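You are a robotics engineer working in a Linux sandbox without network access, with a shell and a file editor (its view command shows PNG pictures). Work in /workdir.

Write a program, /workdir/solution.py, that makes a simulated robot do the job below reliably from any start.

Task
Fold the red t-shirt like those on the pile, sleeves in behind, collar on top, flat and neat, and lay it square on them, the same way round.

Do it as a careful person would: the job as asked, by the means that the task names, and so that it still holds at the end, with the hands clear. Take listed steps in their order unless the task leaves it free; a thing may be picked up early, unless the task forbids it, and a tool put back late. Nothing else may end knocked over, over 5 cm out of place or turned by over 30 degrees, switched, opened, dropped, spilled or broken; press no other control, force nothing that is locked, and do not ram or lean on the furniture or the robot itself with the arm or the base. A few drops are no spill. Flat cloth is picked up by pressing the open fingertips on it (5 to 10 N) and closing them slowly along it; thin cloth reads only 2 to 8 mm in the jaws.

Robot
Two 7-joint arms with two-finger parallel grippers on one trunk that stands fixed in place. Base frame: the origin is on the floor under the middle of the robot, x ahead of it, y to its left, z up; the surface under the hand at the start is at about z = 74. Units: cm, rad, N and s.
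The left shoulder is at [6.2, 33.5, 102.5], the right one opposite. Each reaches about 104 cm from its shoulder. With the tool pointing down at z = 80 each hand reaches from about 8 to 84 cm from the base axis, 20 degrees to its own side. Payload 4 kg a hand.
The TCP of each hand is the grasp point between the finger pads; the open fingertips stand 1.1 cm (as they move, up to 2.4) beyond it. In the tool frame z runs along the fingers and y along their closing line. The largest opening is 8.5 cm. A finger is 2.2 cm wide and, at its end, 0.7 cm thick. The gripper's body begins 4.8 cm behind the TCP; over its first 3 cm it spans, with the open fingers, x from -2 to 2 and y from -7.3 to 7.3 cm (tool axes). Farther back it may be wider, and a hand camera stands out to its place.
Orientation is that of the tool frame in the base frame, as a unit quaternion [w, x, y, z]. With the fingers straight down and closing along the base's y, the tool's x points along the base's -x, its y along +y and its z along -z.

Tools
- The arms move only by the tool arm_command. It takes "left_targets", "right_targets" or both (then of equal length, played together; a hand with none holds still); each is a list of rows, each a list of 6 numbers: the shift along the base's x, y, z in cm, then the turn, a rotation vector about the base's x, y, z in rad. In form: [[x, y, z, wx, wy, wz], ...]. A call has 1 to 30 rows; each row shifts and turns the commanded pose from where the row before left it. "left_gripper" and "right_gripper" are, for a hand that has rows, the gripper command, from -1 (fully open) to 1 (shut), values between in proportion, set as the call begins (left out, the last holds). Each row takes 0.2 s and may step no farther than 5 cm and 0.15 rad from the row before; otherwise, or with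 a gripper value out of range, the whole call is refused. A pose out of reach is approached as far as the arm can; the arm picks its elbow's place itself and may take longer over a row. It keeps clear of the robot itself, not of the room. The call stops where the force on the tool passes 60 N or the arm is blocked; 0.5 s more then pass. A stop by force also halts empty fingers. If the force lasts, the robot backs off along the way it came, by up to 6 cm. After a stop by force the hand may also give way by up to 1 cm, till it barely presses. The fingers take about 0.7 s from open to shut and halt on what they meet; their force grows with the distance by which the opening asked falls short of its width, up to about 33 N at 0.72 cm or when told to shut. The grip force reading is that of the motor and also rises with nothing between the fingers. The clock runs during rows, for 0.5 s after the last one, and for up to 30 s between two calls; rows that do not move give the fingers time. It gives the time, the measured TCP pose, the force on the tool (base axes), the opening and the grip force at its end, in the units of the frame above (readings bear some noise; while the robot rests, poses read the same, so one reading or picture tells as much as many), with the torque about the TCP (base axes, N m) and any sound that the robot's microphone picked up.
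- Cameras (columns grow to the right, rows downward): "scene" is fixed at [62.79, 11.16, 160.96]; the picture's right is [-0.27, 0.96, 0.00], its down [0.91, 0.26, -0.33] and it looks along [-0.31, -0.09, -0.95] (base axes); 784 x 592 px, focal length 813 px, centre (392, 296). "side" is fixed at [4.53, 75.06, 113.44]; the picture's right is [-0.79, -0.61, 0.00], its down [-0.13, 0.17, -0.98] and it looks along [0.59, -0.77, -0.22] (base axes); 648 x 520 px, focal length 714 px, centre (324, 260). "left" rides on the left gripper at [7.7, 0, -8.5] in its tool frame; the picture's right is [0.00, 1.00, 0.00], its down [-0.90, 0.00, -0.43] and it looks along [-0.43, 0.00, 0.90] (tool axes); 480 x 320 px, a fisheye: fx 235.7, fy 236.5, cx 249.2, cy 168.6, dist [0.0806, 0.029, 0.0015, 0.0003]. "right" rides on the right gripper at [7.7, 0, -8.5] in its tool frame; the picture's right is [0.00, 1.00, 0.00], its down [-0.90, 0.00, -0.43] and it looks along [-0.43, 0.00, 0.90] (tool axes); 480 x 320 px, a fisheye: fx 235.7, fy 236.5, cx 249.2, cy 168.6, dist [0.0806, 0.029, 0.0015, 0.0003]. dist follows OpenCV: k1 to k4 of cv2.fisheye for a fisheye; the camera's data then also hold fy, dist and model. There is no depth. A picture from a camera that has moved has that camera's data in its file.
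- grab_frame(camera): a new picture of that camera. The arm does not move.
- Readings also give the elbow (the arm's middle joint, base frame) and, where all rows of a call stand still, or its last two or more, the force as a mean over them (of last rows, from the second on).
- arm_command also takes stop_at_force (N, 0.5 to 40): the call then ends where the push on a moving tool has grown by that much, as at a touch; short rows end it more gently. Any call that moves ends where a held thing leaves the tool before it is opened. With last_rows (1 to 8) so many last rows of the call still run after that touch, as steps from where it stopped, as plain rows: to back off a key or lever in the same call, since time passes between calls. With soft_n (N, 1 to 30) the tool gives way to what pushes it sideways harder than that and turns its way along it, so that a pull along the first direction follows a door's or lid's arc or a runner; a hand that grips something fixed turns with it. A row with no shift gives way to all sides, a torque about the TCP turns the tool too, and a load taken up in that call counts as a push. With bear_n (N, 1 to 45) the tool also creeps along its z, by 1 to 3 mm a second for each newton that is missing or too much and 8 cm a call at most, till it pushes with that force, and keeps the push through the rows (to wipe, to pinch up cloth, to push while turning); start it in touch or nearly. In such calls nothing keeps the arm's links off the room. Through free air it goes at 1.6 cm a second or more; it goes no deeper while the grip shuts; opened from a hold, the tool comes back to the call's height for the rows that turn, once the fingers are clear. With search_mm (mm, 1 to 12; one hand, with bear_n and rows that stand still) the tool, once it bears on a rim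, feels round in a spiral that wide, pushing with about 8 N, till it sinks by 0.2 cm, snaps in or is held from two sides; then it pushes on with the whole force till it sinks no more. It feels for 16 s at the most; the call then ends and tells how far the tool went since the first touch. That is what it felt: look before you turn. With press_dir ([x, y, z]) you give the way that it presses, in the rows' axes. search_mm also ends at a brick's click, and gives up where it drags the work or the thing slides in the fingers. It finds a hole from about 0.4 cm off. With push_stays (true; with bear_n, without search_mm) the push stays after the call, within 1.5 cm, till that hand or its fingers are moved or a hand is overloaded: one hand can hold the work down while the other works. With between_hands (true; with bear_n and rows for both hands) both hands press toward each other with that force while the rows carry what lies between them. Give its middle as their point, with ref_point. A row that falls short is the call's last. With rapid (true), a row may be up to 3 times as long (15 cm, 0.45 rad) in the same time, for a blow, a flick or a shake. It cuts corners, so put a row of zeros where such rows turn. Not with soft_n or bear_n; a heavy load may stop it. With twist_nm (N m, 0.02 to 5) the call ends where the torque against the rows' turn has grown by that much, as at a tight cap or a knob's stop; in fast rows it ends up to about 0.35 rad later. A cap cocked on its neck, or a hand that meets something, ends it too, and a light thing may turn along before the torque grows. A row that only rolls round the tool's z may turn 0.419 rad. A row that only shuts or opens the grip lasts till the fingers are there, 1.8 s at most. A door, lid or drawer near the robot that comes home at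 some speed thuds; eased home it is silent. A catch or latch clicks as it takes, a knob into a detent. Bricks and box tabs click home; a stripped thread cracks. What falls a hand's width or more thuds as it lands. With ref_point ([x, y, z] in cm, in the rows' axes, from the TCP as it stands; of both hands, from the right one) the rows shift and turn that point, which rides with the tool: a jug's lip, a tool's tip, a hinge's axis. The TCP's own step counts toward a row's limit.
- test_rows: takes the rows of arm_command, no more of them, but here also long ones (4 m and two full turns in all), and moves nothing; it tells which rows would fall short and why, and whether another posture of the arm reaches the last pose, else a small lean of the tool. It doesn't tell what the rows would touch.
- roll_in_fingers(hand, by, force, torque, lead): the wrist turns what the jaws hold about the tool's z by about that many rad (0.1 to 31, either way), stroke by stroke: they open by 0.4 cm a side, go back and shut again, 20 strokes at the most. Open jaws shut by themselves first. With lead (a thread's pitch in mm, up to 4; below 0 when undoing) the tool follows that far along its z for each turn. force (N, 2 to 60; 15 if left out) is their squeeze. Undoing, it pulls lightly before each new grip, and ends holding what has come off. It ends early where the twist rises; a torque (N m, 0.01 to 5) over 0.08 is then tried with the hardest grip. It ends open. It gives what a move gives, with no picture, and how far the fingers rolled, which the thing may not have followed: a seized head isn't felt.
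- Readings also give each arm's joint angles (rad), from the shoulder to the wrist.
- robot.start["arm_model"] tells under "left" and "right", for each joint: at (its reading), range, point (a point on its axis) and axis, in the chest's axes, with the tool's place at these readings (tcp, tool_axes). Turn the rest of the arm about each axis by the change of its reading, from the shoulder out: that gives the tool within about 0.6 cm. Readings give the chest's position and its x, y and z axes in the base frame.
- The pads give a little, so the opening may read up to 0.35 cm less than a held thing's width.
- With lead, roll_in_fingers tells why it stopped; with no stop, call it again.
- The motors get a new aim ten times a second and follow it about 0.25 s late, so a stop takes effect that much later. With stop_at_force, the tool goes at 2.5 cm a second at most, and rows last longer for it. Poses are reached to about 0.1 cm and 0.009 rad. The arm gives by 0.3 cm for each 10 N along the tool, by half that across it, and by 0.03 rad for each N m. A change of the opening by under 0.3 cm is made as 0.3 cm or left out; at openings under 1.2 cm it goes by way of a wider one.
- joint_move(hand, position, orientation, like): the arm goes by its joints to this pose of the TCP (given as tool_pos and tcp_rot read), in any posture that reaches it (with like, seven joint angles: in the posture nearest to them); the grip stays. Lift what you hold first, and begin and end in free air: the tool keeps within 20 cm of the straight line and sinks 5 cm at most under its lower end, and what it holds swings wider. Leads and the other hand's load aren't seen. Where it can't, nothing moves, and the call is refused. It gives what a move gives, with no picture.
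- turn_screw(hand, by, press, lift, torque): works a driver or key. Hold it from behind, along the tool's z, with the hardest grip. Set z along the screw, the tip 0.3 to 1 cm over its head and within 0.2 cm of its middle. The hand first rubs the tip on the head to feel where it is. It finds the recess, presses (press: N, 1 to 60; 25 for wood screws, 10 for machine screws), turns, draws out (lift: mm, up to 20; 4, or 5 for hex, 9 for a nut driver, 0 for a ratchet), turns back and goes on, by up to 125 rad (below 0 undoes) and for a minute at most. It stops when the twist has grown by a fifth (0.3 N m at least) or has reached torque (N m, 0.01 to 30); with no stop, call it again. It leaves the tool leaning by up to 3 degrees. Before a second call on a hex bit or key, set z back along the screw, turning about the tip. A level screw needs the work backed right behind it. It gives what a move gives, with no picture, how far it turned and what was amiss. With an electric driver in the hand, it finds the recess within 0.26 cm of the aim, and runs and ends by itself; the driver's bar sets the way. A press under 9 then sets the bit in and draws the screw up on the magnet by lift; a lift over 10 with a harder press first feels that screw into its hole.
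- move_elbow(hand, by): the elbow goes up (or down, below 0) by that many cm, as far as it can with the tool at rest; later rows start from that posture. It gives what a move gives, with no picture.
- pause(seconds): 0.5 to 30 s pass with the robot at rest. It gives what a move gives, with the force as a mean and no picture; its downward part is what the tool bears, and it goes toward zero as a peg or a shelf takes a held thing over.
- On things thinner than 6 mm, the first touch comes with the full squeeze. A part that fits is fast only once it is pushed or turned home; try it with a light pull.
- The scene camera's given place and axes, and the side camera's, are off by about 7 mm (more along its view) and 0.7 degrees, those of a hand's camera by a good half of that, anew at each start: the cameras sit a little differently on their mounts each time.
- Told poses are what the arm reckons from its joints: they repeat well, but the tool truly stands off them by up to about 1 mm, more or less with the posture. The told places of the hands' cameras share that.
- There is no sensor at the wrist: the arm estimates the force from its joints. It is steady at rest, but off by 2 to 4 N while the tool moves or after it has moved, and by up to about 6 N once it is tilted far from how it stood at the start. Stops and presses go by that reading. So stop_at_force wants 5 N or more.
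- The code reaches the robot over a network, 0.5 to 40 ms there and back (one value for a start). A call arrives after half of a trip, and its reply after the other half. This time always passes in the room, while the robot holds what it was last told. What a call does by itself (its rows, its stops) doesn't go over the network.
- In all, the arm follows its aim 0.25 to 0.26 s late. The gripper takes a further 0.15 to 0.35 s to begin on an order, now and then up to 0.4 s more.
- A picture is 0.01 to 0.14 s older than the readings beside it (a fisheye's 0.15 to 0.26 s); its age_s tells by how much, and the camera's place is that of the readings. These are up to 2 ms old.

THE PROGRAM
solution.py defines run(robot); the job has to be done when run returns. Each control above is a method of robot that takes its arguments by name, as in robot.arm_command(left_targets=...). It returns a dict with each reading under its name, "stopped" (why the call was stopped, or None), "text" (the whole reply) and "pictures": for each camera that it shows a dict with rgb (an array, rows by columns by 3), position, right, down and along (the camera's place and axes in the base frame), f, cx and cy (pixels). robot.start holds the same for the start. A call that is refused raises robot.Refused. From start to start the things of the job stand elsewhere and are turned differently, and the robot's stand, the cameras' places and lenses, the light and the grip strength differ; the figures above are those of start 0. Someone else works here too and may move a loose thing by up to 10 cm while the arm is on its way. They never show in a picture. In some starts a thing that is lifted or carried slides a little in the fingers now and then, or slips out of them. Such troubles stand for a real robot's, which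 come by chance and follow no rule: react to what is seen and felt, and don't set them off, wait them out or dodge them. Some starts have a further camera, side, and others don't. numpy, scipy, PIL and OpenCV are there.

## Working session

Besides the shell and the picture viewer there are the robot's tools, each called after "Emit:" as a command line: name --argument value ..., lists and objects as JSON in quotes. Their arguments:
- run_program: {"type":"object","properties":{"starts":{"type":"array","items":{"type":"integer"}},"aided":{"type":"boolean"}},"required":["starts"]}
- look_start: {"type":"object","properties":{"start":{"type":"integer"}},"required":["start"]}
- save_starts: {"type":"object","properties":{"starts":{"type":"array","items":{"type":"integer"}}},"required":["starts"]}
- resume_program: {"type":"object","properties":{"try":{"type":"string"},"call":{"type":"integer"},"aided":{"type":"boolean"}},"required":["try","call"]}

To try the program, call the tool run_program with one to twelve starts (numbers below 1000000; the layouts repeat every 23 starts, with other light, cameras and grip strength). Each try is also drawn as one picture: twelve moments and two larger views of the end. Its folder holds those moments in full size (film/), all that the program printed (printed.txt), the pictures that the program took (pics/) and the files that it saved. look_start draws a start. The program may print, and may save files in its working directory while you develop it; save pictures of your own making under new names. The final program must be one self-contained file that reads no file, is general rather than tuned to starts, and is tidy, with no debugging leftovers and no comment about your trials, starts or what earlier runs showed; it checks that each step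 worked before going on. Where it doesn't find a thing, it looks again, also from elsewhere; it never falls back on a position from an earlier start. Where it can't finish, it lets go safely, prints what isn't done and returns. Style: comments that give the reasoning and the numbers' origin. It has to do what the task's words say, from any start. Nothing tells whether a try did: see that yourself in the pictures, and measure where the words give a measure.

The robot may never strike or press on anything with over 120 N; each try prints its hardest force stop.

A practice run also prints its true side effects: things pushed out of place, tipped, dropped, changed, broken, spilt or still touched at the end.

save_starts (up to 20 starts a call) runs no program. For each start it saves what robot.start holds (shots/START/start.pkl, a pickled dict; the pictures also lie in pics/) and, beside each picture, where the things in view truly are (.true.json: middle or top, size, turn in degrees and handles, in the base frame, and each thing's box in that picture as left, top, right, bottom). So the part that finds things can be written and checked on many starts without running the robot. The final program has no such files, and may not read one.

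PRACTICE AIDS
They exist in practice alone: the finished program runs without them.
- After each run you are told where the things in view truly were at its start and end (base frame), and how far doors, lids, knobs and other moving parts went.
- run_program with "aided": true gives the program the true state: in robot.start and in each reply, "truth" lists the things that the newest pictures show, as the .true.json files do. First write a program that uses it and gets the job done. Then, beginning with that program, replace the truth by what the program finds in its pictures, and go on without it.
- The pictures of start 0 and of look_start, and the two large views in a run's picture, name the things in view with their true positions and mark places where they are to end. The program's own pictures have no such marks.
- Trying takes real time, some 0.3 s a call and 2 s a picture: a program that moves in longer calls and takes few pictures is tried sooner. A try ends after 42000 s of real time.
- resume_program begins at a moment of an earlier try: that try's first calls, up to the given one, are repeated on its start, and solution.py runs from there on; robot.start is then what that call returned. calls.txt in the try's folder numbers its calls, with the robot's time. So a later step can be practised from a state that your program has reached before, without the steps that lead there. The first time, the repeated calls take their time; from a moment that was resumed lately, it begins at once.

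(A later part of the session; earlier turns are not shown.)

```bash
cd /workdir; cat w/b_vision.py
```

```text
# ---------------------------------------------------------------- seeing

def resample(shot, points):
    """A fisheye picture's colours at these points, and how well it sees each (0: not at all)."""
    rays = (points - shot["position"]).astype(np.float32)
    x, y, z = (rays @ np.float32(shot[axis]) for axis in CAMERA_AXES)
    off_axis = np.hypot(x, y) + 1e-6
    theta = np.arctan2(off_axis, z)
    scale = theta * np.polyval(np.r_[shot["dist"][::-1], 1].astype(np.float32), theta ** 2) / off_axis
    col = np.float32(shot["cx"] + shot["f"] * scale * x)
    row = np.float32(shot["cy"] + shot["fy"] * scale * y)
    rgb = cv2.remap(np.ascontiguousarray(shot["rgb"][..., :3]), col, row, cv2.INTER_LINEAR)
    # The hand's own fingers fill the picture from 25 rows under its centre on.
    border = np.minimum(np.minimum(col, shot["rgb"].shape[1] - 1 - col), np.minimum(row, shot["cy"] + 22 - row))
    distance = length(rays)
    weight = np.clip(border / 12, 0, 1) * (rays[..., 2] / distance) ** 4 * (30 / distance) ** 2
    for centre, radius in shot["balls"]:
        to_ball = np.float32(centre - shot["position"])
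        nearest = np.clip(rays @ to_ball / distance, 0, distance)
        weight[to_ball @ to_ball - 2 * nearest * (rays @ to_ball) / distance + nearest ** 2 < radius ** 2] = 0
    return rgb, weight


def chroma(rgb):
    """log(R/G) and log(G/B): these stay the same in light and shade."""
    return -np.diff(np.log(np.float32(rgb) + 4), axis=-1)


def redness(rgb):
    """1 for the shirt, 0 for all else. log(RB/G^2) is about 0.6 for red and 0 or less for wood."""
    tint = chroma(rgb)
    return np.clip((np.minimum(tint[..., 0] - tint[..., 1], tint[..., 0] - 0.2) - 0.1) / 0.3, 0, 1)


def disc(radius):
    return cv2.getStructuringElement(cv2.MORPH_ELLIPSE, (2 * int(radius) + 1,) * 2)


CAMERA_AXES = ("right", "down", "along")


def remounted(shot, error):
    """The picture's data with the camera shifted (cm) and turned (rad) along its own axes."""
    axes = np.array([shot[name] for name in CAMERA_AXES])
    turned = Rotation.from_rotvec(error[3:] @ axes).apply(axes)
    return dict(shot, position=shot["position"] + error[:3] @ axes, **dict(zip(CAMERA_AXES, turned)))


def mount_errors(shots, points, bare, cell):
    """The error of each hand camera's mount: that which makes the grain of the bare table fall
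    on the same places in all pictures. Least squares, from coarse to fine."""
    expected = np.tile([0.4, 0.4, 0.4, 0.006, 0.006, 0.006], 2)     # 4 mm and 0.35 degrees
    errors = np.zeros(12)
    for blur in np.array([0.8, 0.8, 0.8, 0.5, 0.5, 0.5, 0.3, 0.3, 0.3]) / cell:
        grains, weights, slopes = [], [], []
        for shot in shots:
            own = slice(0, 6) if shot["hand"] == LEFT else slice(6, 12)
            shot = remounted(shot, errors[own])
            rgb, weight = resample(shot, points)
            light, valid = np.log(rgb.sum(-1, dtype=np.float32) + 30), np.float32(bare & (weight > 0))
            fine, coarse = (cv2.GaussianBlur(light * valid, (0, 0), s) / (cv2.GaussianBlur(valid, (0, 0), s) + 1e-6)
                            for s in (blur, 2 * blur))
            grain, weight = fine - coarse, np.sqrt(weight) * cv2.erode(valid, disc(3 * blur))
            # How the grain at each point changes if the ray to it shifts or turns with the camera.
            rays, (dx, dy) = (points - shot["position"])[::2, ::2], np.array(np.gradient(grain, cell))[:, ::2, ::2]
            change = np.dstack([-dx, -dy, (dx * rays[..., 0] + dy * rays[..., 1]) / rays[..., 2]])
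            axes = np.array([shot[name] for name in CAMERA_AXES])
            slope = np.zeros(dx.shape + (12,))
            slope[..., own] = np.dstack([change @ axes.T, np.cross(rays, change) @ axes.T])
            grains.append(grain[::2, ::2, None]), weights.append(weight[::2, ::2, None]), slopes.append(slope)
        weights = np.array(weights)
        both = np.concatenate([slopes, grains], -1)
        both -= (both * weights).sum(0) / (weights.sum(0) + 1e-9)
        # Shadows and glints differ between the pictures, and count less.
        rows = (both * np.sqrt(weights / (1 + (both[..., 12:] / 0.01) ** 2)))[weights[..., 0] > 0] / 0.05
        normal = rows.T @ rows
        errors -= np.linalg.solve(normal[:12, :12] + np.diag(expected ** -2.0), normal[:12, 12] + errors / expected ** 2)
    return {LEFT: errors[:6], RIGHT: errors[6:]}


class TopView:
    """Several pictures thrown onto the level z and merged, as if seen from straight above."""

    def __init__(self, shots, centre, half, z, cell=0.2):
        self.cell, self.z, self.origin = cell, z, np.asarray(centre[:2], float) - half
        steps = np.arange(0, 2 * half, cell)
        self.xy = self.origin + lattice(steps, steps)
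        points = np.dstack([self.xy, np.full(self.xy.shape[:2], z)])
        self.layers = [resample(shot, points) for shot in shots]
        self.weight = sum(weight for _, weight in self.layers)

    def merged(self, score):
        return sum(score(rgb) * weight for rgb, weight in self.layers) / (self.weight + 1e-9)

    def at(self, image, points):
        """The image's values at points of the base frame."""
        index = np.rint((np.asarray(points) - self.origin) / self.cell).astype(int)
        index = np.clip(index, 0, image.shape[0] - 1)
        return image[index[..., 0], index[..., 1]]

    def shape(self, mask, thinnest=0.4):
        """The largest patch of a mask, or None if there is none."""
        mask = cv2.morphologyEx(np.uint8(mask), cv2.MORPH_OPEN, disc(thinnest / self.cell))
        contours, _ = cv2.findContours(mask, cv2.RETR_EXTERNAL, cv2.CHAIN_APPROX_NONE)
        contour = max(contours, key=cv2.contourArea, default=None)
        if contour is None or cv2.contourArea(contour) * self.cell ** 2 < 40:
            return None
        return Shape(self, contour)

    def red(self):
        return self.shape(self.merged(redness) > 0.5)


class Shape:
    """A patch on a top view, with its outline running anticlockwise in steps of STEP."""

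    STEP = 0.5

    def __init__(self, view, contour):
        self.view = view
        self.mask = cv2.drawContours(np.zeros(view.weight.shape, np.uint8), [contour], 0, 1, -1)
        self.area = self.mask.sum() * view.cell ** 2
        self.middle = view.xy[self.mask > 0].mean(0)
        inner, outer = (cv2.distanceTransform(m, cv2.DIST_L2, 5) for m in (self.mask, 1 - self.mask))
        self.signed = (inner - outer - (self.mask - 0.5)) * view.cell
        points = view.origin + contour[:, 0, ::-1] * view.cell
        if cv2.contourArea(np.float32(points), True) < 0:
            points = points[::-1]
        points = sum(np.roll(points, k, 0) for k in range(-2, 3)) / 5
        self.outline = along_line(np.vstack([points, points[:1]]), self.STEP)

    def depth(self, points):
        """How far inside the outline the points lie (below 0: outside)."""
        return self.view.at(self.signed, points)

    def whole(self):
        """Whether the pictures show all round the patch."""
        unseen = np.pad(self.view.weight[1:-1, 1:-1] <= 0, 1, constant_values=True)
        return not (unseen & (self.signed > -1)).any()

    def edge(self, start, direction):
        """The point where a ray from inside leaves the patch."""
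        ray = start + np.arange(0, 60, 0.1)[:, None] * direction
        return ray[np.argmax(self.depth(ray) < 0)]

    def corners(self, least=0.8):
        """Indices of the outline's points where it turns by over `least` rad within 3.5 cm."""
        k = int(3.5 / self.STEP)
        turn = wrap(angle(np.roll(self.outline, -k, 0) - self.outline)
                    - angle(self.outline - np.roll(self.outline, k, 0)))
        around = np.max([np.roll(turn, shift) for shift in range(-k, k + 1)], 0)
        return np.flatnonzero((turn >= around) & (turn > least))

    def inside_of(self, tip, by):
        """The point `by` in from a tip, toward the middle of the cloth round it, and that direction."""
        near = tip + lattice(*[np.arange(-4, 4.1, 0.25)] * 2).reshape(-1, 2)
        near = near[(length(near - tip) < 4) & (self.depth(near) > 0)]
        inward = angle(near.mean(0) - tip)
        return tip + by * unit(inward), inward

    def fit(self, border, place, shift, turn):
        """The place, near the given one, that lays the border on the outline, and the mean misfit."""
        for _ in range(4):
            steps = np.linspace(-1, 1, 13)
            grid = np.stack(np.meshgrid(shift * steps, shift * steps, turn * steps), -1).reshape(-1, 3)
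            points = placed((place + grid)[:, None], border)
            # Beyond 2 cm a point belongs to some other edge, and must not pull.
            misfit = np.minimum(np.abs(self.depth(points)), 2).mean(1) + 1e-3 * length(grid[:, :2])
            place = place + grid[np.argmin(misfit)]
            shift, turn = shift / 3, turn / 3
        return place, misfit.min()


class Box:
    """A rectangle on the table: its place (middle and direction) and size."""

    def __init__(self, place, long, wide):
        self.place, self.long, self.wide = place, long, wide

    def distance(self, points):
        """How far points lie outside it (below 0: inside)."""
        beyond = np.abs(seen_from(self.place, points)) - (self.long / 2, self.wide / 2)
        return length(np.maximum(beyond, 0)) + np.minimum(beyond.max(-1), 0)


def find_table_and_pile(view, shirt):
    """The table top as a Box, and the patch on it that is neither wood nor red (or None)."""
    tint = np.dstack([view.merged(lambda rgb: chroma(rgb)[..., k]) for k in (0, 1)])
    wood = np.median(tint[(length(view.xy - shirt.middle) < 35) & (view.weight > 0)], axis=0)
    warmth = tint @ wood / (wood @ wood)
    light = view.merged(lambda rgb: np.log(rgb.sum(-1) + 30.0))
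    dyed = (length(tint - warmth[..., None].clip(0, 1) * wood) > 0.3) & (view.weight > 0)
    plain = (view.weight > 0) & (cv2.dilate(np.uint8(dyed), disc(3 / view.cell)) == 0)
    # Going out from the shirt in each direction, the table ends at the first long straight line
    # across which colour and brightness jump: by 0.4 or more, where planks and shadows give 0.25.
    out, across, turns = np.arange(4, 120, 0.5), np.arange(-30, 30.1, 2), np.radians(np.arange(360))
    edges = []
    for turn in turns:
        points = placed(np.r_[shirt.middle, turn], lattice(out, across))
        warm, bright, known = (view.at(image, points) for image in (warmth, light, plain))
        jump = (warm[:-4] - warm[4:] + np.abs(bright[:-4] - bright[4:])) * (known[:-4] & known[4:])
        line = np.percentile(jump, 40, axis=1)
        first = np.argmax(line >= min(0.35, 0.9 * line.max()))
        at = first + np.argmax(line[first:first + 5])
        edges.append((out[at + 2], np.minimum(jump[at], 1).mean()) if line[at] > 0.15 else (out[-1], 0))
    edges = np.array(edges).reshape(4, 90, 2)
    best = np.argmax(edges[..., 1].sum(0))
    ahead, left, behind, right = edges[:, best, 0]
    middle = placed(np.r_[shirt.middle, turns[best]], ((ahead - behind) / 2, (left - right) / 2))
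    table = Box(np.r_[middle, turns[best]], ahead + behind, left + right)
    other = (length(tint - wood) > 0.3) & (view.weight > 0) & (table.distance(view.xy) < -2) & (shirt.signed < -1)
    return table, view.shape(other & dyed, thinnest=4) or view.shape(other, thinnest=6)


def folded_outline(long, wide):
    """A folded shirt round its middle. The shoulders slope by 2 cm and the neck dips by 1.1."""
    u, v = long / 2, wide / 2
    half = [(-u, 0), (0.5 - u, v - 1.2), (2 - u, v - 0.6), (u - 2, v), (u - 1, 6.2), (u, 5.1), (u - 0.8, 2.8), (u - 1.1, 0)]
    return along_line(half + [(a, -b) for a, b in half[-2::-1]], 0.7)


class Folded(Box):
    """The box of a folded shirt, directed toward its collar."""

    def __init__(self, shape):
        self.shape = shape
        square = np.radians(cv2.minAreaRect(np.float32(shape.outline))[2])
        fits = []
        for turn in square + np.arange(4) * np.pi / 2:
            place = np.r_[shape.middle, wrap(turn)]
            own = seen_from(place, shape.outline)
            place[:2] = placed(place, (own.min(0) + own.max(0)) / 2)
            size = np.ptp(own, axis=0)
            fits.append((*shape.fit(folded_outline(*size), place, 1.0, 0.1), size))
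        fits.sort(key=lambda fit: fit[1])
        self.place, self.misfit, (self.long, self.wide) = fits[0]
        self.sure = fits[1][1] / fits[0][1]


# The red shirt laid flat, measured in pictures of it.
SHIRT_LENGTH = 43.0     # hem to the collar's tips
SHIRT_WIDTH = 30.5


def find_hem(shirt, toward_collar=None):
    """The hem's left and right corner if it lies free: a straight edge of the shirt's width
    between two corners, with cloth behind it and none beside it. Otherwise None."""
    best, outline = (1.7, None), shirt.outline
    corners = shirt.corners()
    for i in corners:
        for j in corners:
            span = length(outline[j] - outline[i])
            count = (j - i) % len(outline)
            if not 23 < span < 34 or count * shirt.STEP > 1.25 * span:
                continue
            place = np.r_[outline[j], angle(outline[j] - outline[i]) + np.pi / 2]
            bow = np.abs(seen_from(place, np.roll(outline, -i, 0)[:count])[:, 0]).max()
            behind = shirt.depth(placed(place, lattice(np.arange(3, 14), np.linspace(3, span - 3, 12)))) > 0
            beside = shirt.depth(placed(place, lattice(np.arange(0, 7), [-6, -4, span + 4, span + 6]))) > 0
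            doubt = bow / 2.5 + 8 * (1 - behind.mean()) + 3 * beside.mean() + abs(span - SHIRT_WIDTH + 1) / 5
            if toward_collar is not None:
                doubt += 0.6 * abs(wrap(place[2] - toward_collar))
            if doubt < best[0]:
                best = (doubt, (outline[i], outline[j]))
    find_hem.doubt = best[0]
    return best[1]


def seam_strength(view, curve, places):
    """For each place of a curve, how much darker the cloth is on it than 0.6 cm to either side."""
    brightness = cv2.GaussianBlur(view.merged(lambda rgb: np.log(rgb.sum(-1) + 12.0)), (0, 0), 0.15 / view.cell)
    normal = unit(angle(np.gradient(curve, axis=0)) + np.pi / 2)
    on, inner, outer = (view.at(brightness, placed(places[:, None], curve + k * normal)) for k in (0, -0.6, 0.6))
    return np.clip(np.minimum(inner, outer) - on, -0.04, 0.04).mean(1)


def find_neck(view, guess):
    """The front neckline's place (midway between the collar's tips) near a guess, and how
    clearly it stands out from the plain cloth, in standard deviations."""
    arc = np.linspace(-1.25, 1.25, 31)
    curve = np.stack([-5.6 * np.cos(arc), 5.7 * np.sin(arc)], -1)
    grid = np.stack(np.meshgrid(np.arange(-2.5, 2.6, 0.2), np.arange(-4, 4.1, 0.2), [0]), -1).reshape(-1, 3)
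    places = np.c_[placed(guess, grid[:, :2]), guess[2] + grid[:, 2]]
    strength = seam_strength(view, curve, places)
    spread = 1.5 * np.median(np.abs(strength - np.median(strength)))
    return places[np.argmax(strength)], (strength.max() - np.median(strength)) / spread
```

```bash
cd /workdir; sed -n 1,400p w/c_job.py
```

```text
# ---------------------------------------------------------------- the job

PINCH_OPENING = 3.2     # gathers a ridge 1.5 cm high, which is enough to carry the shirt
LOOK_HEIGHT = 38.0      # fingertips over the table; a picture then spans 42 cm of it
HALF = SHIRT_LENGTH / 2
DRAG = 8.0
LET_GO = 1.2
SPREAD_V = 12.5
SPREAD_LIFT = 17.0
HEM_SLACK = 1.2
CUFF_SLACK = 0.6
CUFF_ARC = 0.7
CUFF_AT = 0.0
WIPE = 3.5
OVERSHOOT = 2.0
HALF_ARC = 4.0
TRANSFER = 'neck'
SCOOP = 0.6
BITE = 2.6
PAT = False
SINGLE_COST = 8.0
SINGLE = False
SECOND_LAY = -1


def overreach(hand, point, z=0):
    """How awkward it is to have the hand at this point, z over the table. 0 is easy."""
    reach = length(point - SHOULDER[hand][:2])
    # An upright hand reaches 71 cm, a leaning one 95, and high up it must lean sooner.
    return ((np.maximum(reach - (74 if z < 5 else 80), 0) / 8) ** 2 + np.maximum(reach - 91, 0) ** 2
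            + (np.maximum(34 - reach, 0) / 5) ** 2)


def askew(hand, point, inward):
    """How awkward a pinch of an edge is: the hand may lean only along the edge, which gains 16 cm."""
    arm = point - SHOULDER[hand][:2]
    along, across = ((arm * unit(inward + turn)).sum(-1) for turn in (0, np.pi / 2))
    return (np.maximum(np.hypot(along - 3.5, np.maximum(np.abs(across) - 16, 0)) - 69, 0) / 2.5) ** 2


def strain(left, right, z):
    """How awkward it is to have both hands at these points."""
    cost = 0
    for hand, own, other in ((LEFT, left, right), (RIGHT, right, left)):
        arm = own - SHOULDER[hand][:2]
        share = np.clip(((other - SHOULDER[hand][:2]) * arm).sum(-1) / length(arm) ** 2, 0, 1)
        gap = length(SHOULDER[hand][:2] + share[..., None] * arm - other)
        # Each hand is 15 cm wide, and has to stay on its own side of the other arm.
        crossed = (SIDE[hand] * wrap(bearing(hand, other) - angle(arm)) > 0) & (share < 1)
        gap = np.where(crossed, -gap, gap)
        cost = cost + overreach(hand, own, z) + (np.maximum(np.minimum(21, 0.9 * length(own - other)) - gap, 0) / 2.5) ** 2
    return cost


CUFF_TURN = 0.48        # the sleeves point this far down from square


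def side_fold_costs(places, side):
    """How awkward a side fold is for each choice of (hand at the cuff, hand at the hem)."""
    inward = places[..., 2] - side * np.pi / 2
    cuff, hem = ([placed(places, (u, side * v)) for v in vs] for u, vs in ((-7, (21.5, -3)), (19, (14.5, 5))))
    costs = {}
    for a in HANDS:
        for b in HANDS:
            cost = askew(a, cuff[0], inward - side * CUFF_TURN) + askew(b, hem[0], inward)
            for p, q in zip(cuff, hem):
                if a == b:
                    cost = cost + overreach(a, p) + overreach(b, q) + SINGLE_COST / 2
                else:
                    cost = cost + (strain(p, q, 0) if a == LEFT else strain(q, p, 0))
            costs[a, b] = cost
    return costs


def shared_out(points):
    """Gives one of two points to each hand."""
    a, b = points
    return dict(zip(HANDS, (a, b) if strain(a, b, 0) <= strain(b, a, 0) else (b, a)))


def pair(u, v, height=0.0):
    """Both hands side by side."""
    return (u, v), (u, -v), height


class Job:
    def __init__(self, robot):
        self.arms = Arms(robot)
        self.table_z = 74.0
        self.table = self.pile = self.pile_top = self.shirt = None

    # ------------------------------------------------------------ looking

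    def parked(self, hand):
        return in_air(hand, SHOULDER[hand][:2] + (30, 0), self.table_z + 32, 0)

    def eye(self, hand, xy, height, target, heading):
        """The pose at xy (or as near as an upright hand gets) whose camera shows the target."""
        arm = xy - SHOULDER[hand][:2]
        arm = arm * np.clip(length(arm), 26, 88 - height) / length(arm)
        pose = np.r_[SHOULDER[hand][:2] + arm, self.table_z + height, heading, 0, 0]
        for _ in range(3):
            ray = np.r_[target, self.table_z] - pose[:3] - tool_axes(pose) @ CAMERA
            # The middle of what the fingers leave free lies 0.12 rad behind their own direction.
            pose[4:] = unit(angle(ray)) * np.arctan2(length(ray[:2]), -ray[2]) + 0.12 * unit(heading)
        return pose

    def pictures(self, poses, hands=None):
        """Goes to the poses and takes pictures; the last row lets the arms come to rest."""
        self.arms.move({hand: [pose, pose] for hand, pose in poses.items()})
        return [self.arms.picture(hand) for hand in hands or poses]

    def rise(self):
        """Lifts the hands clear of everything on the table."""
        aims = self.arms.aim
        low = [hand for hand in HANDS if aims[hand][2] < self.table_z + 12]
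        if low:
            self.arms.move({h: [in_air(h, aims[h][:2], self.table_z + 14, aims[h][3], aims[h][4:])] for h in low})

    def survey(self):
        """Looks over all that is in reach, more widely if need be. Returns the pile's rough place."""
        shots = []
        for spread in (0.0, 0.7, -0.5):
            for far in (-8, 22, 62):
                spots = {hand: np.array([38.0, 20 * SIDE[hand]]) for hand in HANDS}
                shots += self.pictures({h: self.eye(h, xy, LOOK_HEIGHT, xy + far * unit(spread * SIDE[h]), spread * SIDE[h])
                                        for h, xy in spots.items()})
            view = TopView(shots, (55, 0), 100, self.table_z, 0.5)
            shirt = view.red()
            if shirt is not None:
                self.table, pile = find_table_and_pile(view, shirt)
                if pile is not None:
                    self.shirt = shirt
                    return pile.middle
        raise Mishap("no red shirt or no pile in sight")

    def bare(self, points, pile):
        """How far the points lie from all that is not bare table."""
        return np.min([-self.table.distance(points), -self.shirt.depth(points), length(points - pile) - 16], 0)

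    def feel_height(self, xy, start):
        """Touches what lies at xy, coming down from height start, and returns its height."""
        hand = min(HANDS, key=lambda h: length(xy - SHOULDER[h][:2]))
        low = on_cloth(hand, xy, self.table_z, bearing(hand, xy), 0)
        if low is None:
            raise Mishap("the pile is out of reach")
        over = in_air(hand, low[:2], start + 4, low[3])
        low[4:] = over[4:]
        self.arms.move({hand: [over, raised(over, -4)], OTHER[hand]: [self.parked(OTHER[hand])] * 2}, opening=0)
        for _ in range(5):
            try:
                self.arms.move({hand: [raised(low, -2)]}, stop_at_force=7)
                break
            except Mishap:
                # The force reading is noisy. After a true touch the hand can't go 4 mm deeper.
                touch = self.arms.aim[hand]
                self.arms.move({hand: [raised(touch, -0.4)]})
                if self.arms.measured(hand, touch[3])[2] > touch[2] - 0.2:
                    self.arms.move({hand: [raised(touch, 3), in_air(hand, touch[:2], self.table_z + 18, touch[3])]},
                                   opening=PINCH_OPENING)
                    return touch[2] - 1.1 * np.sin(length(touch[4:]))
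        raise Mishap("felt nothing where the pictures show a surface")

    def calibrate(self, pile):
        """Finds how the hand cameras sit on their mounts, from pictures at three headings."""
        shots = []
        for heading, x in ((1.4, 54), (0, 46), (0, 68), (-1.4, 54)):
            shots += self.pictures({h: self.eye(h, np.array([50.0, 20 * SIDE[h]]), 32, np.array([x, 14 * SIDE[h]]), heading * SIDE[h])
                                    for h in HANDS})
        xy = lattice(np.arange(28, 90, 0.25), np.arange(-55, 55, 0.25))
        errors = mount_errors(shots, np.dstack([xy, np.full(xy.shape[:2], self.table_z)]), self.bare(xy, pile) > 4, 0.25)
        for hand in HANDS:
            self.arms.mount[hand] += errors[hand]

    def views_from_above(self, target, height):
        """Four pictures by the nearer hand, from two opposite sides."""
        hand = min(HANDS, key=lambda h: length(target - SHOULDER[h][:2]))
        out, shots = bearing(hand, target), []
        for heading in (out + 1.4, out - 1.4):
            for ahead in (-4, 4):
                xy = target + (ahead - 6) * unit(heading)
                shots += self.pictures({hand: self.eye(hand, xy, height, target + ahead * unit(heading), heading),
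                                        OTHER[hand]: self.parked(OTHER[hand])}, [hand])
        return shots

    def look_at_pile(self, near):
        for height in (29, 40):
            shots = self.views_from_above(near, height)
            # The top shirt's outline lies about 1 cm under its top.
            view = TopView(shots, near, 30, self.pile_top - 1)
            if self.pile is None:
                middle = length(view.xy - near) < 4
                self.pile_tint = np.median(np.vstack([chroma(rgb)[middle & (w > 0)] for rgb, w in view.layers]), 0)
            shape = view.shape(view.merged(self.like_pile) > 0.5, thinnest=0.6)
            if shape is not None and shape.whole():
                self.pile = Folded(shape)
                return
            near = near if shape is None else shape.middle
        raise Mishap("the pile is not in full view")

    def like_pile(self, rgb):
        return np.clip(1.5 - length(chroma(rgb) - self.pile_tint) / 0.28, 0, 1)

    def look_at_shirt(self, near, level=0.4, spread=9.0):
        """Both cameras look at the shirt till its whole outline, `level` over the table, is seen."""
        self.rise()
        for attempt in range(3):
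            spots = {h: near - 10 * unit(bearing(h, near)) + (0, 8 * SIDE[h]) for h in HANDS}
            shots = []
            for ahead in (spread, -spread):
                headings = {h: bearing(h, near) / 2 for h in HANDS}
                shots += self.pictures({h: self.eye(h, spots[h], LOOK_HEIGHT, near + ahead * unit(headings[h]), headings[h])
                                        for h in HANDS})
            shirt = TopView(shots, near, 40, self.table_z + level).red()
            if shirt is not None and shirt.whole():
                self.shirt = shirt
                return shirt
            if shirt is None:
                self.survey()
            near, spread = (shirt or self.shirt).middle, spread + 5
        raise Mishap("the shirt is not in full view")

    def get_bearings(self):
        self.arms.untangle()
        near = self.survey()
        spots = lattice(np.arange(30, 70, 2), np.arange(-50, 50, 2)).reshape(-1, 2)
        reach = np.min([length(spots - SHOULDER[hand][:2]) for hand in HANDS], 0)
        spot = spots[np.argmax(np.minimum(self.bare(spots, near), 12) - np.abs(reach - 50) / 10)]
        self.table_z = self.feel_height(spot, self.table_z + 4)
        self.pile_top = self.feel_height(near, self.table_z + 12)
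        self.calibrate(near)
        self.look_at_pile(near)

    # ------------------------------------------------------------ planning

    def wall_room(self, points):
        """How far the points lie from the table's far edge and its ends, where walls may stand."""
        own = seen_from(self.table.place, points)
        room = np.concatenate([(self.table.long / 2, self.table.wide / 2) - sign * own for sign in (1, -1)], -1)
        facing_robot = np.argmin(np.cos(self.table.place[2] + np.arange(4) * np.pi / 2))
        return np.delete(room, facing_robot, -1).min(-1)

    def neck_costs(self, places):
        """How awkward it is for each hand to take the folded shirt by the neck, and to lay it on the pile."""
        goal = placed(self.pile.place, (8, 0))
        return {h: 2 * askew(h, placed(places, (0, 0)), places[..., 2] + np.pi) + 2 * overreach(h, goal) for h in HANDS}

    def folding_cost(self, places):
        """How awkward the steps after the hem's lay are."""
        cost = sum(np.min(list(side_fold_costs(places, side).values()), 0) for side in (1, -1))
        for hand in HANDS:
            cost += sum(askew(hand, placed(places, (-19, SIDE[hand] * v)), places[:, 2]) for v in (7.5, 12.5))
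            if TRANSFER == 'sides':
                cost += askew(hand, placed(places, (18, SIDE[hand] * 8)), places[:, 2] - SIDE[hand] * np.pi / 2)
        if TRANSFER == 'neck':
            cost += np.min(list(self.neck_costs(np.c_[placed(places, (HALF, 0)), places[:, 2]]).values()), 0)
        return cost

    def best_place(self, cloth, grips, further=None):
        """Where to lay the shirt so that the outline `cloth` stays on bare table and the hands can
        be at all the grips (left point, right point, height)."""
        places = np.stack(np.meshgrid(np.arange(34, 86, 2.0), np.arange(-60, 61, 2.0), np.arange(-1.4, 1.41, 0.1)), -1).reshape(-1, 3)
        cost = 0.3 * np.abs(places[:, 2]) + (further(places) if further else 0)
        outline = along_line(cloth + cloth[:1], 7)
        for point in np.vstack([outline, outline[::3] / 2, [(0, 0)]]):
            spot = placed(places, point)
            room = np.minimum(-self.table.distance(spot), self.pile.distance(spot) - 1)
            cost += (np.maximum(5 - room, 0) / 2.5) ** 2 + 3 * np.maximum(1 - room, 0) ** 2
        for left, right, z in grips:
            a, b = placed(places, left), placed(places, right)
            # The camera stands 10 cm out from the fingers.
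            cost += strain(a, b, z) + sum(np.maximum(13 - self.wall_room(point), 0) ** 2 for point in (a, b))
        self.plan_cost = cost.min()
        return places[np.argmin(cost)]

    # ------------------------------------------------------------ handling cloth

    def check_unmoved(self, hand, point):
        """A last look from close by: the cloth round the point must lie as the shirt was seen."""
        view = TopView([self.arms.picture(hand)], point, 6, self.shirt.view.z)
        seen = (view.weight > 0) & (length(view.xy - point) < 5.5)
        depth = self.shirt.depth(view.xy)
        wrong = np.where(view.merged(redness) > 0.5, depth < -1.5, depth > 1.5)
        self.wrong = wrong[seen].sum() / max(seen.sum(), 1)
        if self.wrong > 0.15:
            raise Mishap("the shirt has been moved")

    def pinch(self, grips, opening=PINCH_OPENING, roll=0.0, apart=0.0, scoop=0.0, level=0.0, hover=8.0, later=0.0):
        """Pinches the cloth at {hand: (point, direction of the closing line)}.

        At an edge that direction points inward, and `roll` brings the outer finger down to the
        table while the inner one stands on the cloth. With scoop = 1 only the outer one travels.
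        """
        poses, middle = {}, np.mean([xy for xy, _ in grips.values()], 0)
        for hand, (xy, inward) in grips.items():
            lean = roll * unit(inward) + apart * unit(angle(middle - xy))
            poses[hand] = on_cloth(hand, xy, self.table_z + level, facing_out(hand, xy, inward + np.pi / 2, later), opening, lean)
            if poses[hand] is None:
                raise Mishap("the cloth is out of reach")
        self.arms.move({h: [in_air(h, pose[:2], pose[2] + hover, pose[3], pose[4:])] for h, pose in poses.items()}, opening=opening)
        for hand, (xy, _) in grips.items():
            self.check_unmoved(hand, xy)
        shifts = {h: opening / 2 * np.r_[scoop * unit(inward), -0.5 * np.sin(roll), 0, 0, 0] for h, (_, inward) in grips.items()}
        for deeper in (0.0, 0.15, 0.3):
            self.arms.move({h: [raised(pose, 2.5), raised(pose, 0.6), raised(pose, -deeper)] for h, pose in poses.items()})
            self.arms.move({h: [self.arms.aim[h] + share * shifts[h] for share in ((0.4, 0.8, 1) if scoop else (0,))]
                            for h in poses}, opening=0)
            poses = {h: pose for h, pose in poses.items() if not self.holds(h)}
            if not poses:
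                return
            self.arms.move({h: [raised(pose, 2.5)] for h, pose in poses.items()}, opening=opening + 0.8)
        raise Mishap("the fingers got no cloth")

    def tip_grip(self, tip, by):
        """A pinch whose ridge points at a tip of the shirt."""
        point, inward = self.shirt.inside_of(tip, by)
        return point, inward + np.pi / 2

    def edge_grip(self, start, outward, inset=0.5):
        """A pinch of the edge that a ray from start meets: of the fingers' 3.2 cm, 1.1 lie beside it."""
        return self.shirt.edge(start, unit(outward)) - inset * unit(outward), outward + np.pi

    def holds(self, hand):
        return self.arms.opening(hand) > 0.03

    def check_held(self, hands):
        for hand in hands:
            if not self.holds(hand):
                raise Mishap("the %s hand lost the cloth" % hand)

    def carry(self, stations, apart=0.0):
        """Takes both hands through stations (left point, right point, height over the table).
        The hands turn with the line between them, so the cloth is not twisted."""
        aims = self.arms.aim
        here = np.r_[aims[LEFT][:3], aims[RIGHT][:3]]
        line, turned = angle(here[:2] - here[3:5]), 0.0
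        paths = {hand: [] for hand in HANDS}
        for left, right, height in stations:
            z = self.table_z + np.broadcast_to(height, 2)
            there = np.r_[left, z[0], right, z[1]]
            for share in np.linspace(0, 1, int(length((there - here).reshape(2, 3)).max() / 4.3) + 2)[1:]:
                points = (here + share * (there - here)).reshape(2, 3)
                span = (1 - share) * length(here[:2] - here[3:5]) + share * length(left - right)
                turned += wrap(angle(points[0] - points[1]) - line - turned)
                for hand, point in zip(HANDS, points):
                    outward = SIDE[hand] * unit(line + turned)
                    xy = points[:, :2].mean(0) + span / 2 * outward
                    paths[hand].append(in_air(hand, xy, point[2], aims[hand][3] + turned, -apart * outward))
            here = there
        self.lead(paths)

    def lead(self, paths):
        """Moves hands that hold cloth. A leaning hand ends higher: its lower finger must not scrape."""
        self.arms.move({h: path[:-1] + [raised(path[-1], 1.2 * np.sin(length(path[-1][4:])))] for h, path in paths.items()})
        self.check_held(paths)

    def let_go(self, wipes=None):
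        """Opens the fingers and lifts them. With {hand: direction} they first slide on that way,
        so that the rear finger strokes down the edge that the pinch has turned up."""
        aims, paths = self.arms.aim, {}
        if wipes:
            self.arms.move({h: [aims[h]] for h in wipes}, opening=3.0)
        for hand in wipes or HANDS:
            pose, way = aims[hand], unit(wipes[hand]) if wipes else 0
            steps = ((0.45, 0), (1, 0.4), (1.1, 4), (0.8, 11)) if wipes else ((0, 0), (0, 3), (0, np.clip(self.table_z + 30 - pose[2], 3, 12)))
            paths[hand] = [in_air(hand, pose[:2] + on * WIPE * way, pose[2] + up, pose[3], pose[4:]) for on, up in steps]
        self.arms.move(paths, opening=None if wipes else PINCH_OPENING + 0.5)

    def span(self):
        return length(self.arms.aim[LEFT][:3] - self.arms.aim[RIGHT][:3])

    @staticmethod
    def across(place, u, span, height):
        """A station with the hands side by side, u along the frame `place`."""
        return placed(place, (u, span / 2)), placed(place, (u, -span / 2)), height

    def halfway(self, station, share, span, height):
        """A station part of the way from where the hands are to another one."""
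        left, right = (self.arms.aim[h][:2] * (1 - share) + point * share for h, point in zip(HANDS, station))
        return self.across(np.r_[(left + right) / 2, angle(left - right) - np.pi / 2], 0, span, height)

    # ------------------------------------------------------------ opening the heap

    def draw_out(self, tip, place):
        """Lifts the shirt by a tip and draws it out along the table. The left hand then holds that
        tip and the right one the far end: both are corners of the shirt."""
        point, closing = self.tip_grip(tip, 2.2)
        hand = LEFT if length(point - SHOULDER[LEFT][:2]) < 92 else RIGHT
        self.arms.move({OTHER[hand]: [self.parked(OTHER[hand])]})
        self.pinch({hand: (point, closing)}, hover=11)
        # Hanging by a corner the shirt is up to 47 cm long.
        stops = [(point, 22), (placed(place, (-6, -22)), 47), (placed(place, (-6, 14)), 10)]
        headings = np.linspace(self.arms.aim[hand][3], place[2], 3)
        path = [raised(self.arms.aim[hand], 3)] + [in_air(hand, xy, self.table_z + z, a) for (xy, z), a in zip(stops, headings)]
        self.arms.move({hand: path})
        held, end = placed(place, [(-6, 21), (-8, -17)])
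        if hand == LEFT:
            out = bearing(RIGHT, end)
            shots = self.pictures({LEFT: in_air(LEFT, held, self.table_z + 10, place[2]),
```

```bash
cd /workdir; sed -n 400,732p w/c_job.py
```

```text
            shots = self.pictures({LEFT: in_air(LEFT, held, self.table_z + 10, place[2]),
                                   RIGHT: self.eye(RIGHT, end - 7 * unit(out), 24, end, out)}, [RIGHT])
            self.check_held([LEFT])
            shirt, grips = TopView(shots, end, 26, self.table_z + 0.4).red(), {}
            if shirt is None:
                raise Mishap("the shirt's far end is not in sight")
            self.shirt = shirt
        else:
            self.lead({RIGHT: [in_air(RIGHT, held, self.table_z + 1.5, place[2])]})
            self.let_go()
            outline = self.look_at_shirt((held + end) / 2).outline
            grips = {LEFT: self.tip_grip(outline[np.argmax(length(outline - end))], 2.0)}
        outline = self.shirt.outline
        self.pinch({**grips, RIGHT: self.tip_grip(outline[np.argmax(length(outline - held))], 2.0)})

    def lay_by_corners(self, place, way):
        """Lifts the shirt by the two corners in hand and lays it down away from the robot (way 1)
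        or toward it (-1). Returns where the corners were let go."""
        span = min(self.span() + 0.5, 41)
        top = self.across(place, -19 * way, span, 36)
        self.carry([self.halfway(top, 0.3, span - 2, 18), top, self.across(place, 11 * way, span, 6), self.across(place, 16 * way, span, 1.5)])
        held = {hand: self.arms.aim[hand][:2] for hand in HANDS}
        self.let_go()
        self.look_at_shirt(place[:2])
        return held

    def lay_again(self, tips, way):
        """Takes the shirt by {hand: corner} and lays it down anew."""
        place = self.best_place([(-16 * way, -16), (18 * way, -24), (18 * way, 24), (-16 * way, 19)],
                                [pair(16 * way, 20), pair(-12 * way, 14), pair(-19 * way, 20, 36)])
        self.pinch({hand: self.tip_grip(point, 2.0) for hand, point in tips.items()})
        return self.lay_by_corners(place, way), place[2] + (way < 0) * np.pi

    def open_out(self, tip):
        """Spreads the shirt by two of its corners till its hem lies free, and returns the hem."""
        place = self.best_place([(-19, -20), (18, -23), (19, 23), (-16, 20)],
                                [pair(16, 20), pair(-7, 17), pair(-19, 20, 36), ((15, 21), (-14, -10), 0)])
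        self.draw_out(tip, place)
        held, laid = self.lay_by_corners(place, 1), place[2]
        for attempt in range(3):
            hem = find_hem(self.shirt, laid)
            if hem is not None:
                return hem
            # The second corner was no sleeve: try the one farthest from the first corner instead.
            corners = self.shirt.outline[self.shirt.corners()]
            fresh = corners[np.min([length(corners - point) for point in held.values()], 0) > 10]
            if attempt == 2 or not len(fresh):
                break
            tips = {LEFT: corners[np.argmin(length(corners - held[LEFT]))], RIGHT: fresh[np.argmax(length(fresh - held[LEFT]))]}
            if strain(tips[LEFT], tips[RIGHT], 0) > 60:
                break
            held, laid = self.lay_again(tips, SECOND_LAY)
        raise Mishap("the hem did not come free")

    def outermost_tip(self):
        """The corner that sticks out most; of about equal ones the nearest to the pile, so that the
        shirt is drawn away from it."""
        corners = self.shirt.outline[self.shirt.corners(0.4)]
        out = length(corners - self.shirt.middle)
        corners = corners[out > out.max() - 1.5]
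        return corners[np.argmin(self.pile.distance(corners))]

    # ------------------------------------------------------------ laying flat
    # From here on the shirt's place is its middle, directed from the collar to the hem.

    def lay_by_hem(self, hem):
        """Hangs the shirt by its hem and lays it away from the robot. Returns its place."""
        outline = [(HALF + 2, 16), (0, 17), (-10, 24), (-HALF - DRAG / 2, 9)]
        place = self.best_place(outline + [(u, -v) for u, v in outline[::-1]],
                                [pair(20, 13.5), pair(-20 - DRAG, 13.5, 44), pair(-18, 12.5), pair(-19, 8), pair(23, 8)], self.folding_cost)
        corners = shared_out(hem)
        along = angle(corners[LEFT] - corners[RIGHT])
        self.pinch({hand: (self.shirt.inside_of(corner, 2.4)[0], along) for hand, corner in corners.items()},
                   later=0.6 * wrap(place[2] + np.pi / 2 - along))
        span = self.span() + np.clip((27 - self.span()) / 2, 0, 1)
        top = self.across(place, -20 - DRAG, span, 44)
        self.carry([self.halfway(top, 0.02, span - 0.5, 3), self.halfway(top, 0.5, span - 0.5, 30), top,
                    self.across(place, 16.5, span, 3.5), self.across(place, 20, span, LET_GO)])
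        self.let_go()
        self.look_at_shirt(place[:2])
        return place

    def fitted(self, place, folded=(), line=None):
        """The shirt's place, from its hem, its neck and its sides; `folded` are the sides folded in."""
        parts = []
        for side in (1, -1):
            wide = line if side in folded else SHIRT_WIDTH / 2
            own = [[(HALF, 0), (HALF, wide - 1)], [(1.2 - HALF, 6.4), (-HALF, 5.3), (1.1 - HALF, 0)]]
            if side not in folded:
                own += [[(HALF, wide), (-2, wide)], [(3.7 - HALF, 12), (1.2 - HALF, 6.4)]]
            elif len(folded) == 2:
                own += [[(HALF, wide), (3 - HALF, wide)]]
            parts += [along_line(np.array(part) * (1, side), 1.0) for part in own]
        return self.shirt.fit(np.vstack(parts), place, 6, 0.25)

    def edges_at(self, place, u):
        """How far the shirt reaches to the left and to the right of its axis, at u."""
        middle = placed(place, (u, 0))
        return np.array([length(self.shirt.edge(middle, unit(place[2] + s * np.pi / 2)) - middle) for s in (1, -1)])

    def shows_front(self, place):
        """How clearly a close look at the neck of this place shows the deep neckline of the front."""
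        neck = placed(place, (3 - HALF, 0))
        hand = min(HANDS, key=lambda h: length(neck - SHOULDER[h][:2]))
        out = bearing(hand, neck)
        eye = self.eye(hand, neck - 7 * unit(out), 12, neck, out)
        self.close = TopView(self.pictures({hand: eye, OTHER[hand]: self.parked(OTHER[hand])}, [hand]), neck, 13, self.table_z + 0.4, 0.1)
        return find_neck(self.close, np.r_[placed(place, (-HALF, 0)), place[2] + np.pi])[1]

    def side_tips(self, place, side):
        """The hem's corner and the sleeve's tip on one side."""
        own = seen_from(place, self.shirt.outline)
        return self.shirt.outline[[np.argmax(own @ (1, side)), np.argmax(np.where(own[:, 0] < 0, own @ (-0.4, side), -99))]]

    def turn_over(self, place):
        """Takes the shirt by one side and lays it on its other face. Returns the hem."""
        tips = min((shared_out(self.side_tips(place, side)) for side in (1, -1)), key=lambda t: strain(t[LEFT], t[RIGHT], 0))
        hands = np.r_[tips[LEFT], angle(tips[LEFT] - tips[RIGHT]) - np.pi / 2]
        self.lay_again(tips, int(np.sign(seen_from(hands, place[:2])[0])))
        hem = find_hem(self.shirt)
        if hem is None:
            raise Mishap("the hem did not come free")
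        return hem

    def lay_flat(self, hem):
        """Lays the shirt flat on its face, and returns its place."""
        for _ in range(4):
            place, misfit = self.fitted(self.lay_by_hem(hem))
            own = seen_from(place, self.shirt.outline)
            widths = np.array([self.edges_at(place, u).sum() for u in (18, 12, 6, 0)])
            front = self.shows_front(place)
            self.note(place=place, misfit=misfit, widths=widths, ends=(own[:, 0].min(), own[:, 0].max()),
                      sleeves=(own[:, 1].max(), own[:, 1].min()), front=front)
            if front > 5.2:
                hem = self.turn_over(place)
            elif widths.min() < 27 or misfit > 0.9:
                hem = [self.side_tips(place, side)[0] for side in (1, -1)]
            else:
                return place
        raise Mishap("the shirt does not lie flat")

    def note(self, **what):
        pass

    def pinch_shoulders(self, place, vs):
        """Pinches both shoulder seams, vs to the left and right of the axis. Returns the hands' frame."""
        self.pinch({hand: self.edge_grip(placed(place, (-10, SIDE[hand] * v)), place[2] + np.pi, 0.6) for hand, v in zip(HANDS, vs)},
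                   roll=0.1, apart=0.2 * (sum(vs) < 20))
        left, right = (self.arms.aim[hand][:2] for hand in HANDS)
        return np.r_[(left + right) / 2, angle(left - right) - np.pi / 2]

    def spread_sleeves(self, place):
        """The sleeves' tips end up tucked under. Lifted by the shoulders they hang free, and lie down spread."""
        held, span = self.pinch_shoulders(place, (SPREAD_V, SPREAD_V)), self.span()
        high = SPREAD_LIFT
        self.carry([self.across(held, 0.8, span, 3), self.across(held, 0.4 * high, span, 0.65 * high), self.across(held, 0.75 * high, span, high)])
        self.note(lifted=1)
        self.carry([self.across(held, 0.25 * high, span, 0.65 * high), self.across(held, -1, span, 3.5), self.across(held, -1, span, LET_GO)])
        self.let_go({hand: place[2] + np.pi for hand in HANDS})
        self.look_at_shirt(place[:2])
        place, misfit = self.fitted(place)
        own = seen_from(place, self.shirt.outline)
        self.note(place=place, misfit=misfit, ends=(own[:, 0].min(), own[:, 0].max()), sleeves=(own[:, 1].max(), own[:, 1].min()))
        return place

    # ------------------------------------------------------------ folding

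    def fold_over(self, ends, arcs, fullness=1.0):
        """Swings each hand over an arc of the given height to its end pose."""
        paths = {}
        for hand, end in ends.items():
            paths[hand] = []
            for turn in np.linspace(0, np.pi, 7)[1:]:
                pose = self.arms.aim[hand] + (end - self.arms.aim[hand]) * (1 - np.cos(turn)) / 2
                paths[hand].append(in_air(hand, pose[:2], pose[2] + arcs[hand] * abs(np.sin(turn)) ** fullness, pose[3], pose[4:]))
        self.arms.move(paths)
        self.check_held(paths)

    def fold_side(self, place, side, line, height):
        """Takes a cuff and a hem corner over the line, onto the shirt's back: both at once if both
        hands reach there, else the cuff first."""
        costs = side_fold_costs(place, side)
        at_cuff, at_hem = min(costs, key=lambda k: costs[k] + 100 * (SINGLE and k[0] != k[1]))
        cuff = self.edge_grip(placed(place, (-11.5 - CUFF_AT, side * 13)), place[2] + side * (np.pi / 2 - CUFF_TURN))
        parts = {at_cuff: (cuff, CUFF_SLACK, height)}
        if at_hem == at_cuff:
            self.arms.move({OTHER[at_cuff]: [self.parked(OTHER[at_cuff])]})
            self.turn_in(place, side, line, parts)
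            self.look_at_shirt(place[:2], level=0.5)
            self.note(half_side=1, edges=[self.edges_at(place, u) for u in (19, 10, 0, -10, -17)])
            self.arms.move({OTHER[at_hem]: [self.parked(OTHER[at_hem])]})
        parts[at_hem] = self.edge_grip(placed(place, (HALF - 2.4, 0)), place[2] + side * np.pi / 2), HEM_SLACK, 1.4
        self.turn_in(place, side, line, parts)

    def turn_in(self, place, side, line, parts):
        grips = {hand: part[0] for hand, part in parts.items()}
        self.pinch(grips, roll=0.08, level=-0.05)
        ends, arcs, wipes = {}, {}, {}
        for hand, ((xy, inward), slack, z) in parts.items():
            # What the inner finger stood on goes to its mirror image; the fold's bend uses up a little.
            u, v = seen_from(place, xy + PINCH_OPENING / 2 * unit(inward))
            wipes[hand] = 2 * place[2] + np.pi - inward
            heading = self.arms.aim[hand][3] + wrap(wipes[hand] - inward)
            target = placed(place, (u, side * (2 * line + slack) - v))
            end = in_air(hand, target, self.table_z + z, heading)
            ends[hand] = raised(end, 1.3 * np.sin(length(end[4:])))
            arcs[hand] = 0.6 + CUFF_ARC * (abs(v) - line)
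        self.fold_over(ends, arcs, 0.8)
        self.let_go(wipes)

    def fold_sides(self, place):
        line, folded = self.pile.wide / 2 + 0.2, []
        for side, height in ((1, 1.3), (-1, 2.0)):
            self.fold_side(place, side, line, height)
            folded.append(side)
            self.look_at_shirt(place[:2], level=0.7)
            place, misfit = self.fitted(place, folded, line)
            self.note(place=place, misfit=misfit, edges=[self.edges_at(place, u) for u in (19, 10, 0, -10, -17)])
        return place

    def fold_in_half(self, place):
        """Lays the shoulders on the hem. Returns the place of the folded shirt."""
        hem = seen_from(place, self.shirt.edge(place[:2], unit(place[2])))[0]
        self.strip, self.hem = self.shirt, placed(place, (hem, 0))
        held = self.pinch_shoulders(place, self.edges_at(place, -16) - 1.6)
        travel, ends = (hem + OVERSHOOT - seen_from(place, held[:2])[0]) * unit(place[2]), {}
        for hand in HANDS:
            pose = self.arms.aim[hand]
            end = in_air(hand, pose[:2] + travel, self.table_z + 2.4, pose[3], -0.2 * SIDE[hand] * unit(place[2] + np.pi / 2))
            ends[hand] = raised(end, 1.2 * np.sin(length(end[4:])))
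        self.fold_over(ends, {hand: HALF_ARC + 0.8 for hand in HANDS}, 0.5)
        self.let_go({hand: place[2] for hand in HANDS})
        return self.look_at_packet(np.r_[placed(place, (hem - 9, 0)), place[2]])

    def look_at_packet(self, place):
        shirt = self.look_at_shirt(place[:2], level=1.5, spread=5)
        own = seen_from(place, shirt.outline)
        size = np.ptp(own, axis=0)
        place, misfit = shirt.fit(folded_outline(*size), np.r_[placed(place, (own.min(0) + own.max(0)) / 2), place[2]], 2, 0.15)
        self.packet = Box(place, *size)
        self.note(place=place, misfit=misfit, size=size, hem=seen_from(place, self.hem), edges=[self.edges_at(place, u) for u in (7, 0, -7)])
        return place

    def pat(self, place):
        left = lambda h: SIDE[h] * unit(place[2] + np.pi / 2)
        for u in (-8.5, -3):
            poses = {h: on_cloth(h, placed(place, (u, 5.8 * SIDE[h])), self.table_z + 1.0, place[2], 4.5, -0.3 * left(h)) for h in HANDS}
            self.arms.move({h: [raised(p, 9), raised(p, 4), raised(p, 1.5), p, p, raised(p, 3), raised(p, 9)] for h, p in poses.items()}, opening=4.5)
        return self.look_at_packet(place)

    def lay_by_neck(self, place):
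        """Lifts the folded shirt by the back of the neck and the hem under it, and lays it on the pile."""
        pile, long, costs = self.pile.place, self.packet.long, self.neck_costs(np.r_[self.hem, place[2]])
        hand = min(costs, key=costs.get)
        later = wrap(pile[2] - place[2]) - bearing(hand, pile) + bearing(hand, place)
        hem, neck = (seen_from(place, point)[0] for point in (self.hem, self.shirt.edge(place[:2], unit(place[2]))))
        outer, inner = max(neck, hem) + 0.8, min(neck, hem) - BITE
        self.arms.move({OTHER[hand]: [self.parked(OTHER[hand])]})
        self.pinch({hand: (placed(place, ((outer + inner) / 2, 0)), place[2] + np.pi)}, outer - inner, roll=0.14, scoop=SCOOP, level=-0.25, hover=10, later=0.5 * later)
        start, top = self.arms.aim[hand], self.pile_top - self.table_z
        grip, aside = seen_from(place, start[:2])
        held, hang = np.r_[placed(place, (grip, 0)), place[2]], inner + long / 2

        def over(frame, u, height):
            # The hand keeps its lean across the shirt, which would else hang askew.
            heading = start[3] + wrap(frame[2] - place[2])
            return in_air(hand, placed(frame, (u, aside)), self.table_z + height, heading, start[4:] @ unit(start[3]) * unit(heading))

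        high = top + hang + 4.5
        self.lead({hand: [over(held, -0.3, 3), over(held, -0.25 * hang, 0.65 * hang), over(held, -0.65 * hang, high)]})
        self.note(hanging=1)
        self.lead({hand: [over(pile, 2 - long / 2, high)]})
        self.lead({hand: [over(pile, 3 - long / 2, top + hang), over(pile, grip - 0.4 * hang, top + 0.7 * hang),
                          over(pile, grip - 1.5, top + 5), over(pile, grip, top + 1.2)]})
        self.note(down=1)
        self.let_go({hand: pile[2]})

    def lay_by_sides(self, place):
        long, pile, top = self.packet.long, self.pile.place, self.pile_top - self.table_z
        u = min(long / 2 - 5, seen_from(place, self.hem)[0] - 2.6)
        middle, edges = placed(place, (u, 0)), {}
        for hand in HANDS:
            out = SIDE[hand] * unit(place[2] + np.pi / 2)
            near, far = sorted(length(shape.edge(middle, out) - middle) for shape in (self.strip, self.shirt))
            edges[hand] = near - BITE, min(far, near + 2.5) + 0.7
        opening = max(b - a for a, b in edges.values())
        self.pinch({h: (placed(place, (u, SIDE[h] * (edges[h][1] - opening / 2))), place[2] - SIDE[h] * np.pi / 2) for h in HANDS},
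                   opening, roll=0.28, scoop=SCOOP, level=-0.35, hover=10, later=0.7 * wrap(pile[2] - place[2]))
        aims = self.arms.aim
        held, span, hang = np.r_[(aims[LEFT][:2] + aims[RIGHT][:2]) / 2, place[2]], self.span() + 0.8, u + long / 2
        pile = np.r_[placed(pile, (0, seen_from(place, held[:2])[1])), pile[2]]
        self.carry([self.across(held, -0.3, span, 3), self.across(held, -0.25 * hang, span, 0.7 * hang),
                    self.across(held, -0.5 * hang, span, top + hang + 2)], 0.28)
        self.note(hanging=1)
        self.carry([self.across(pile, u - 0.75 * hang, span, top + hang + 2), self.across(pile, u - 0.72 * hang, span, top + hang - 1),
                    self.across(pile, u - 0.35 * hang, span, top + 0.6 * hang), self.across(pile, u - 1.2, span, top + 4),
                    self.across(pile, u + 0.3, span, top + 1.4)], 0.28)
        self.note(down=1)
        self.let_go({hand: pile[2] + SIDE[hand] * np.pi / 2 for hand in HANDS})

    def lay_on_pile(self, place):
        if PAT:
            place = self.pat(place)
        self.look_at_pile(self.pile.place[:2])
        (self.lay_by_neck if TRANSFER == 'neck' else self.lay_by_sides)(place)

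    def look_at_result(self):
        shots = self.views_from_above(self.pile.place[:2], 32)
        shape = TopView(shots, self.pile.place[:2], 30, self.pile_top + 1.5).red()
        if shape is not None:
            self.shirt = shape
            own = seen_from(self.pile.place, shape.outline)
            self.note(lo=own.min(0), hi=own.max(0), pile=(self.pile.long / 2, self.pile.wide / 2), area=shape.area)

    def attempt(self):
        self.look_at_shirt(self.shirt.middle)
        hem = find_hem(self.shirt)
        if hem is None or strain(*shared_out(hem).values(), 0) > 20:
            hem = self.open_out(self.outermost_tip())
        self.lay_on_pile(self.fold_in_half(self.fold_sides(self.spread_sleeves(self.lay_flat(hem)))))
        self.look_at_result()


def run(robot):
    job = Job(robot)
    job.get_bearings()
    for _ in range(5):
        try:
            job.attempt()
            return
        except Mishap as mishap:
            print("starting again:", mishap)
            job.let_go()
```

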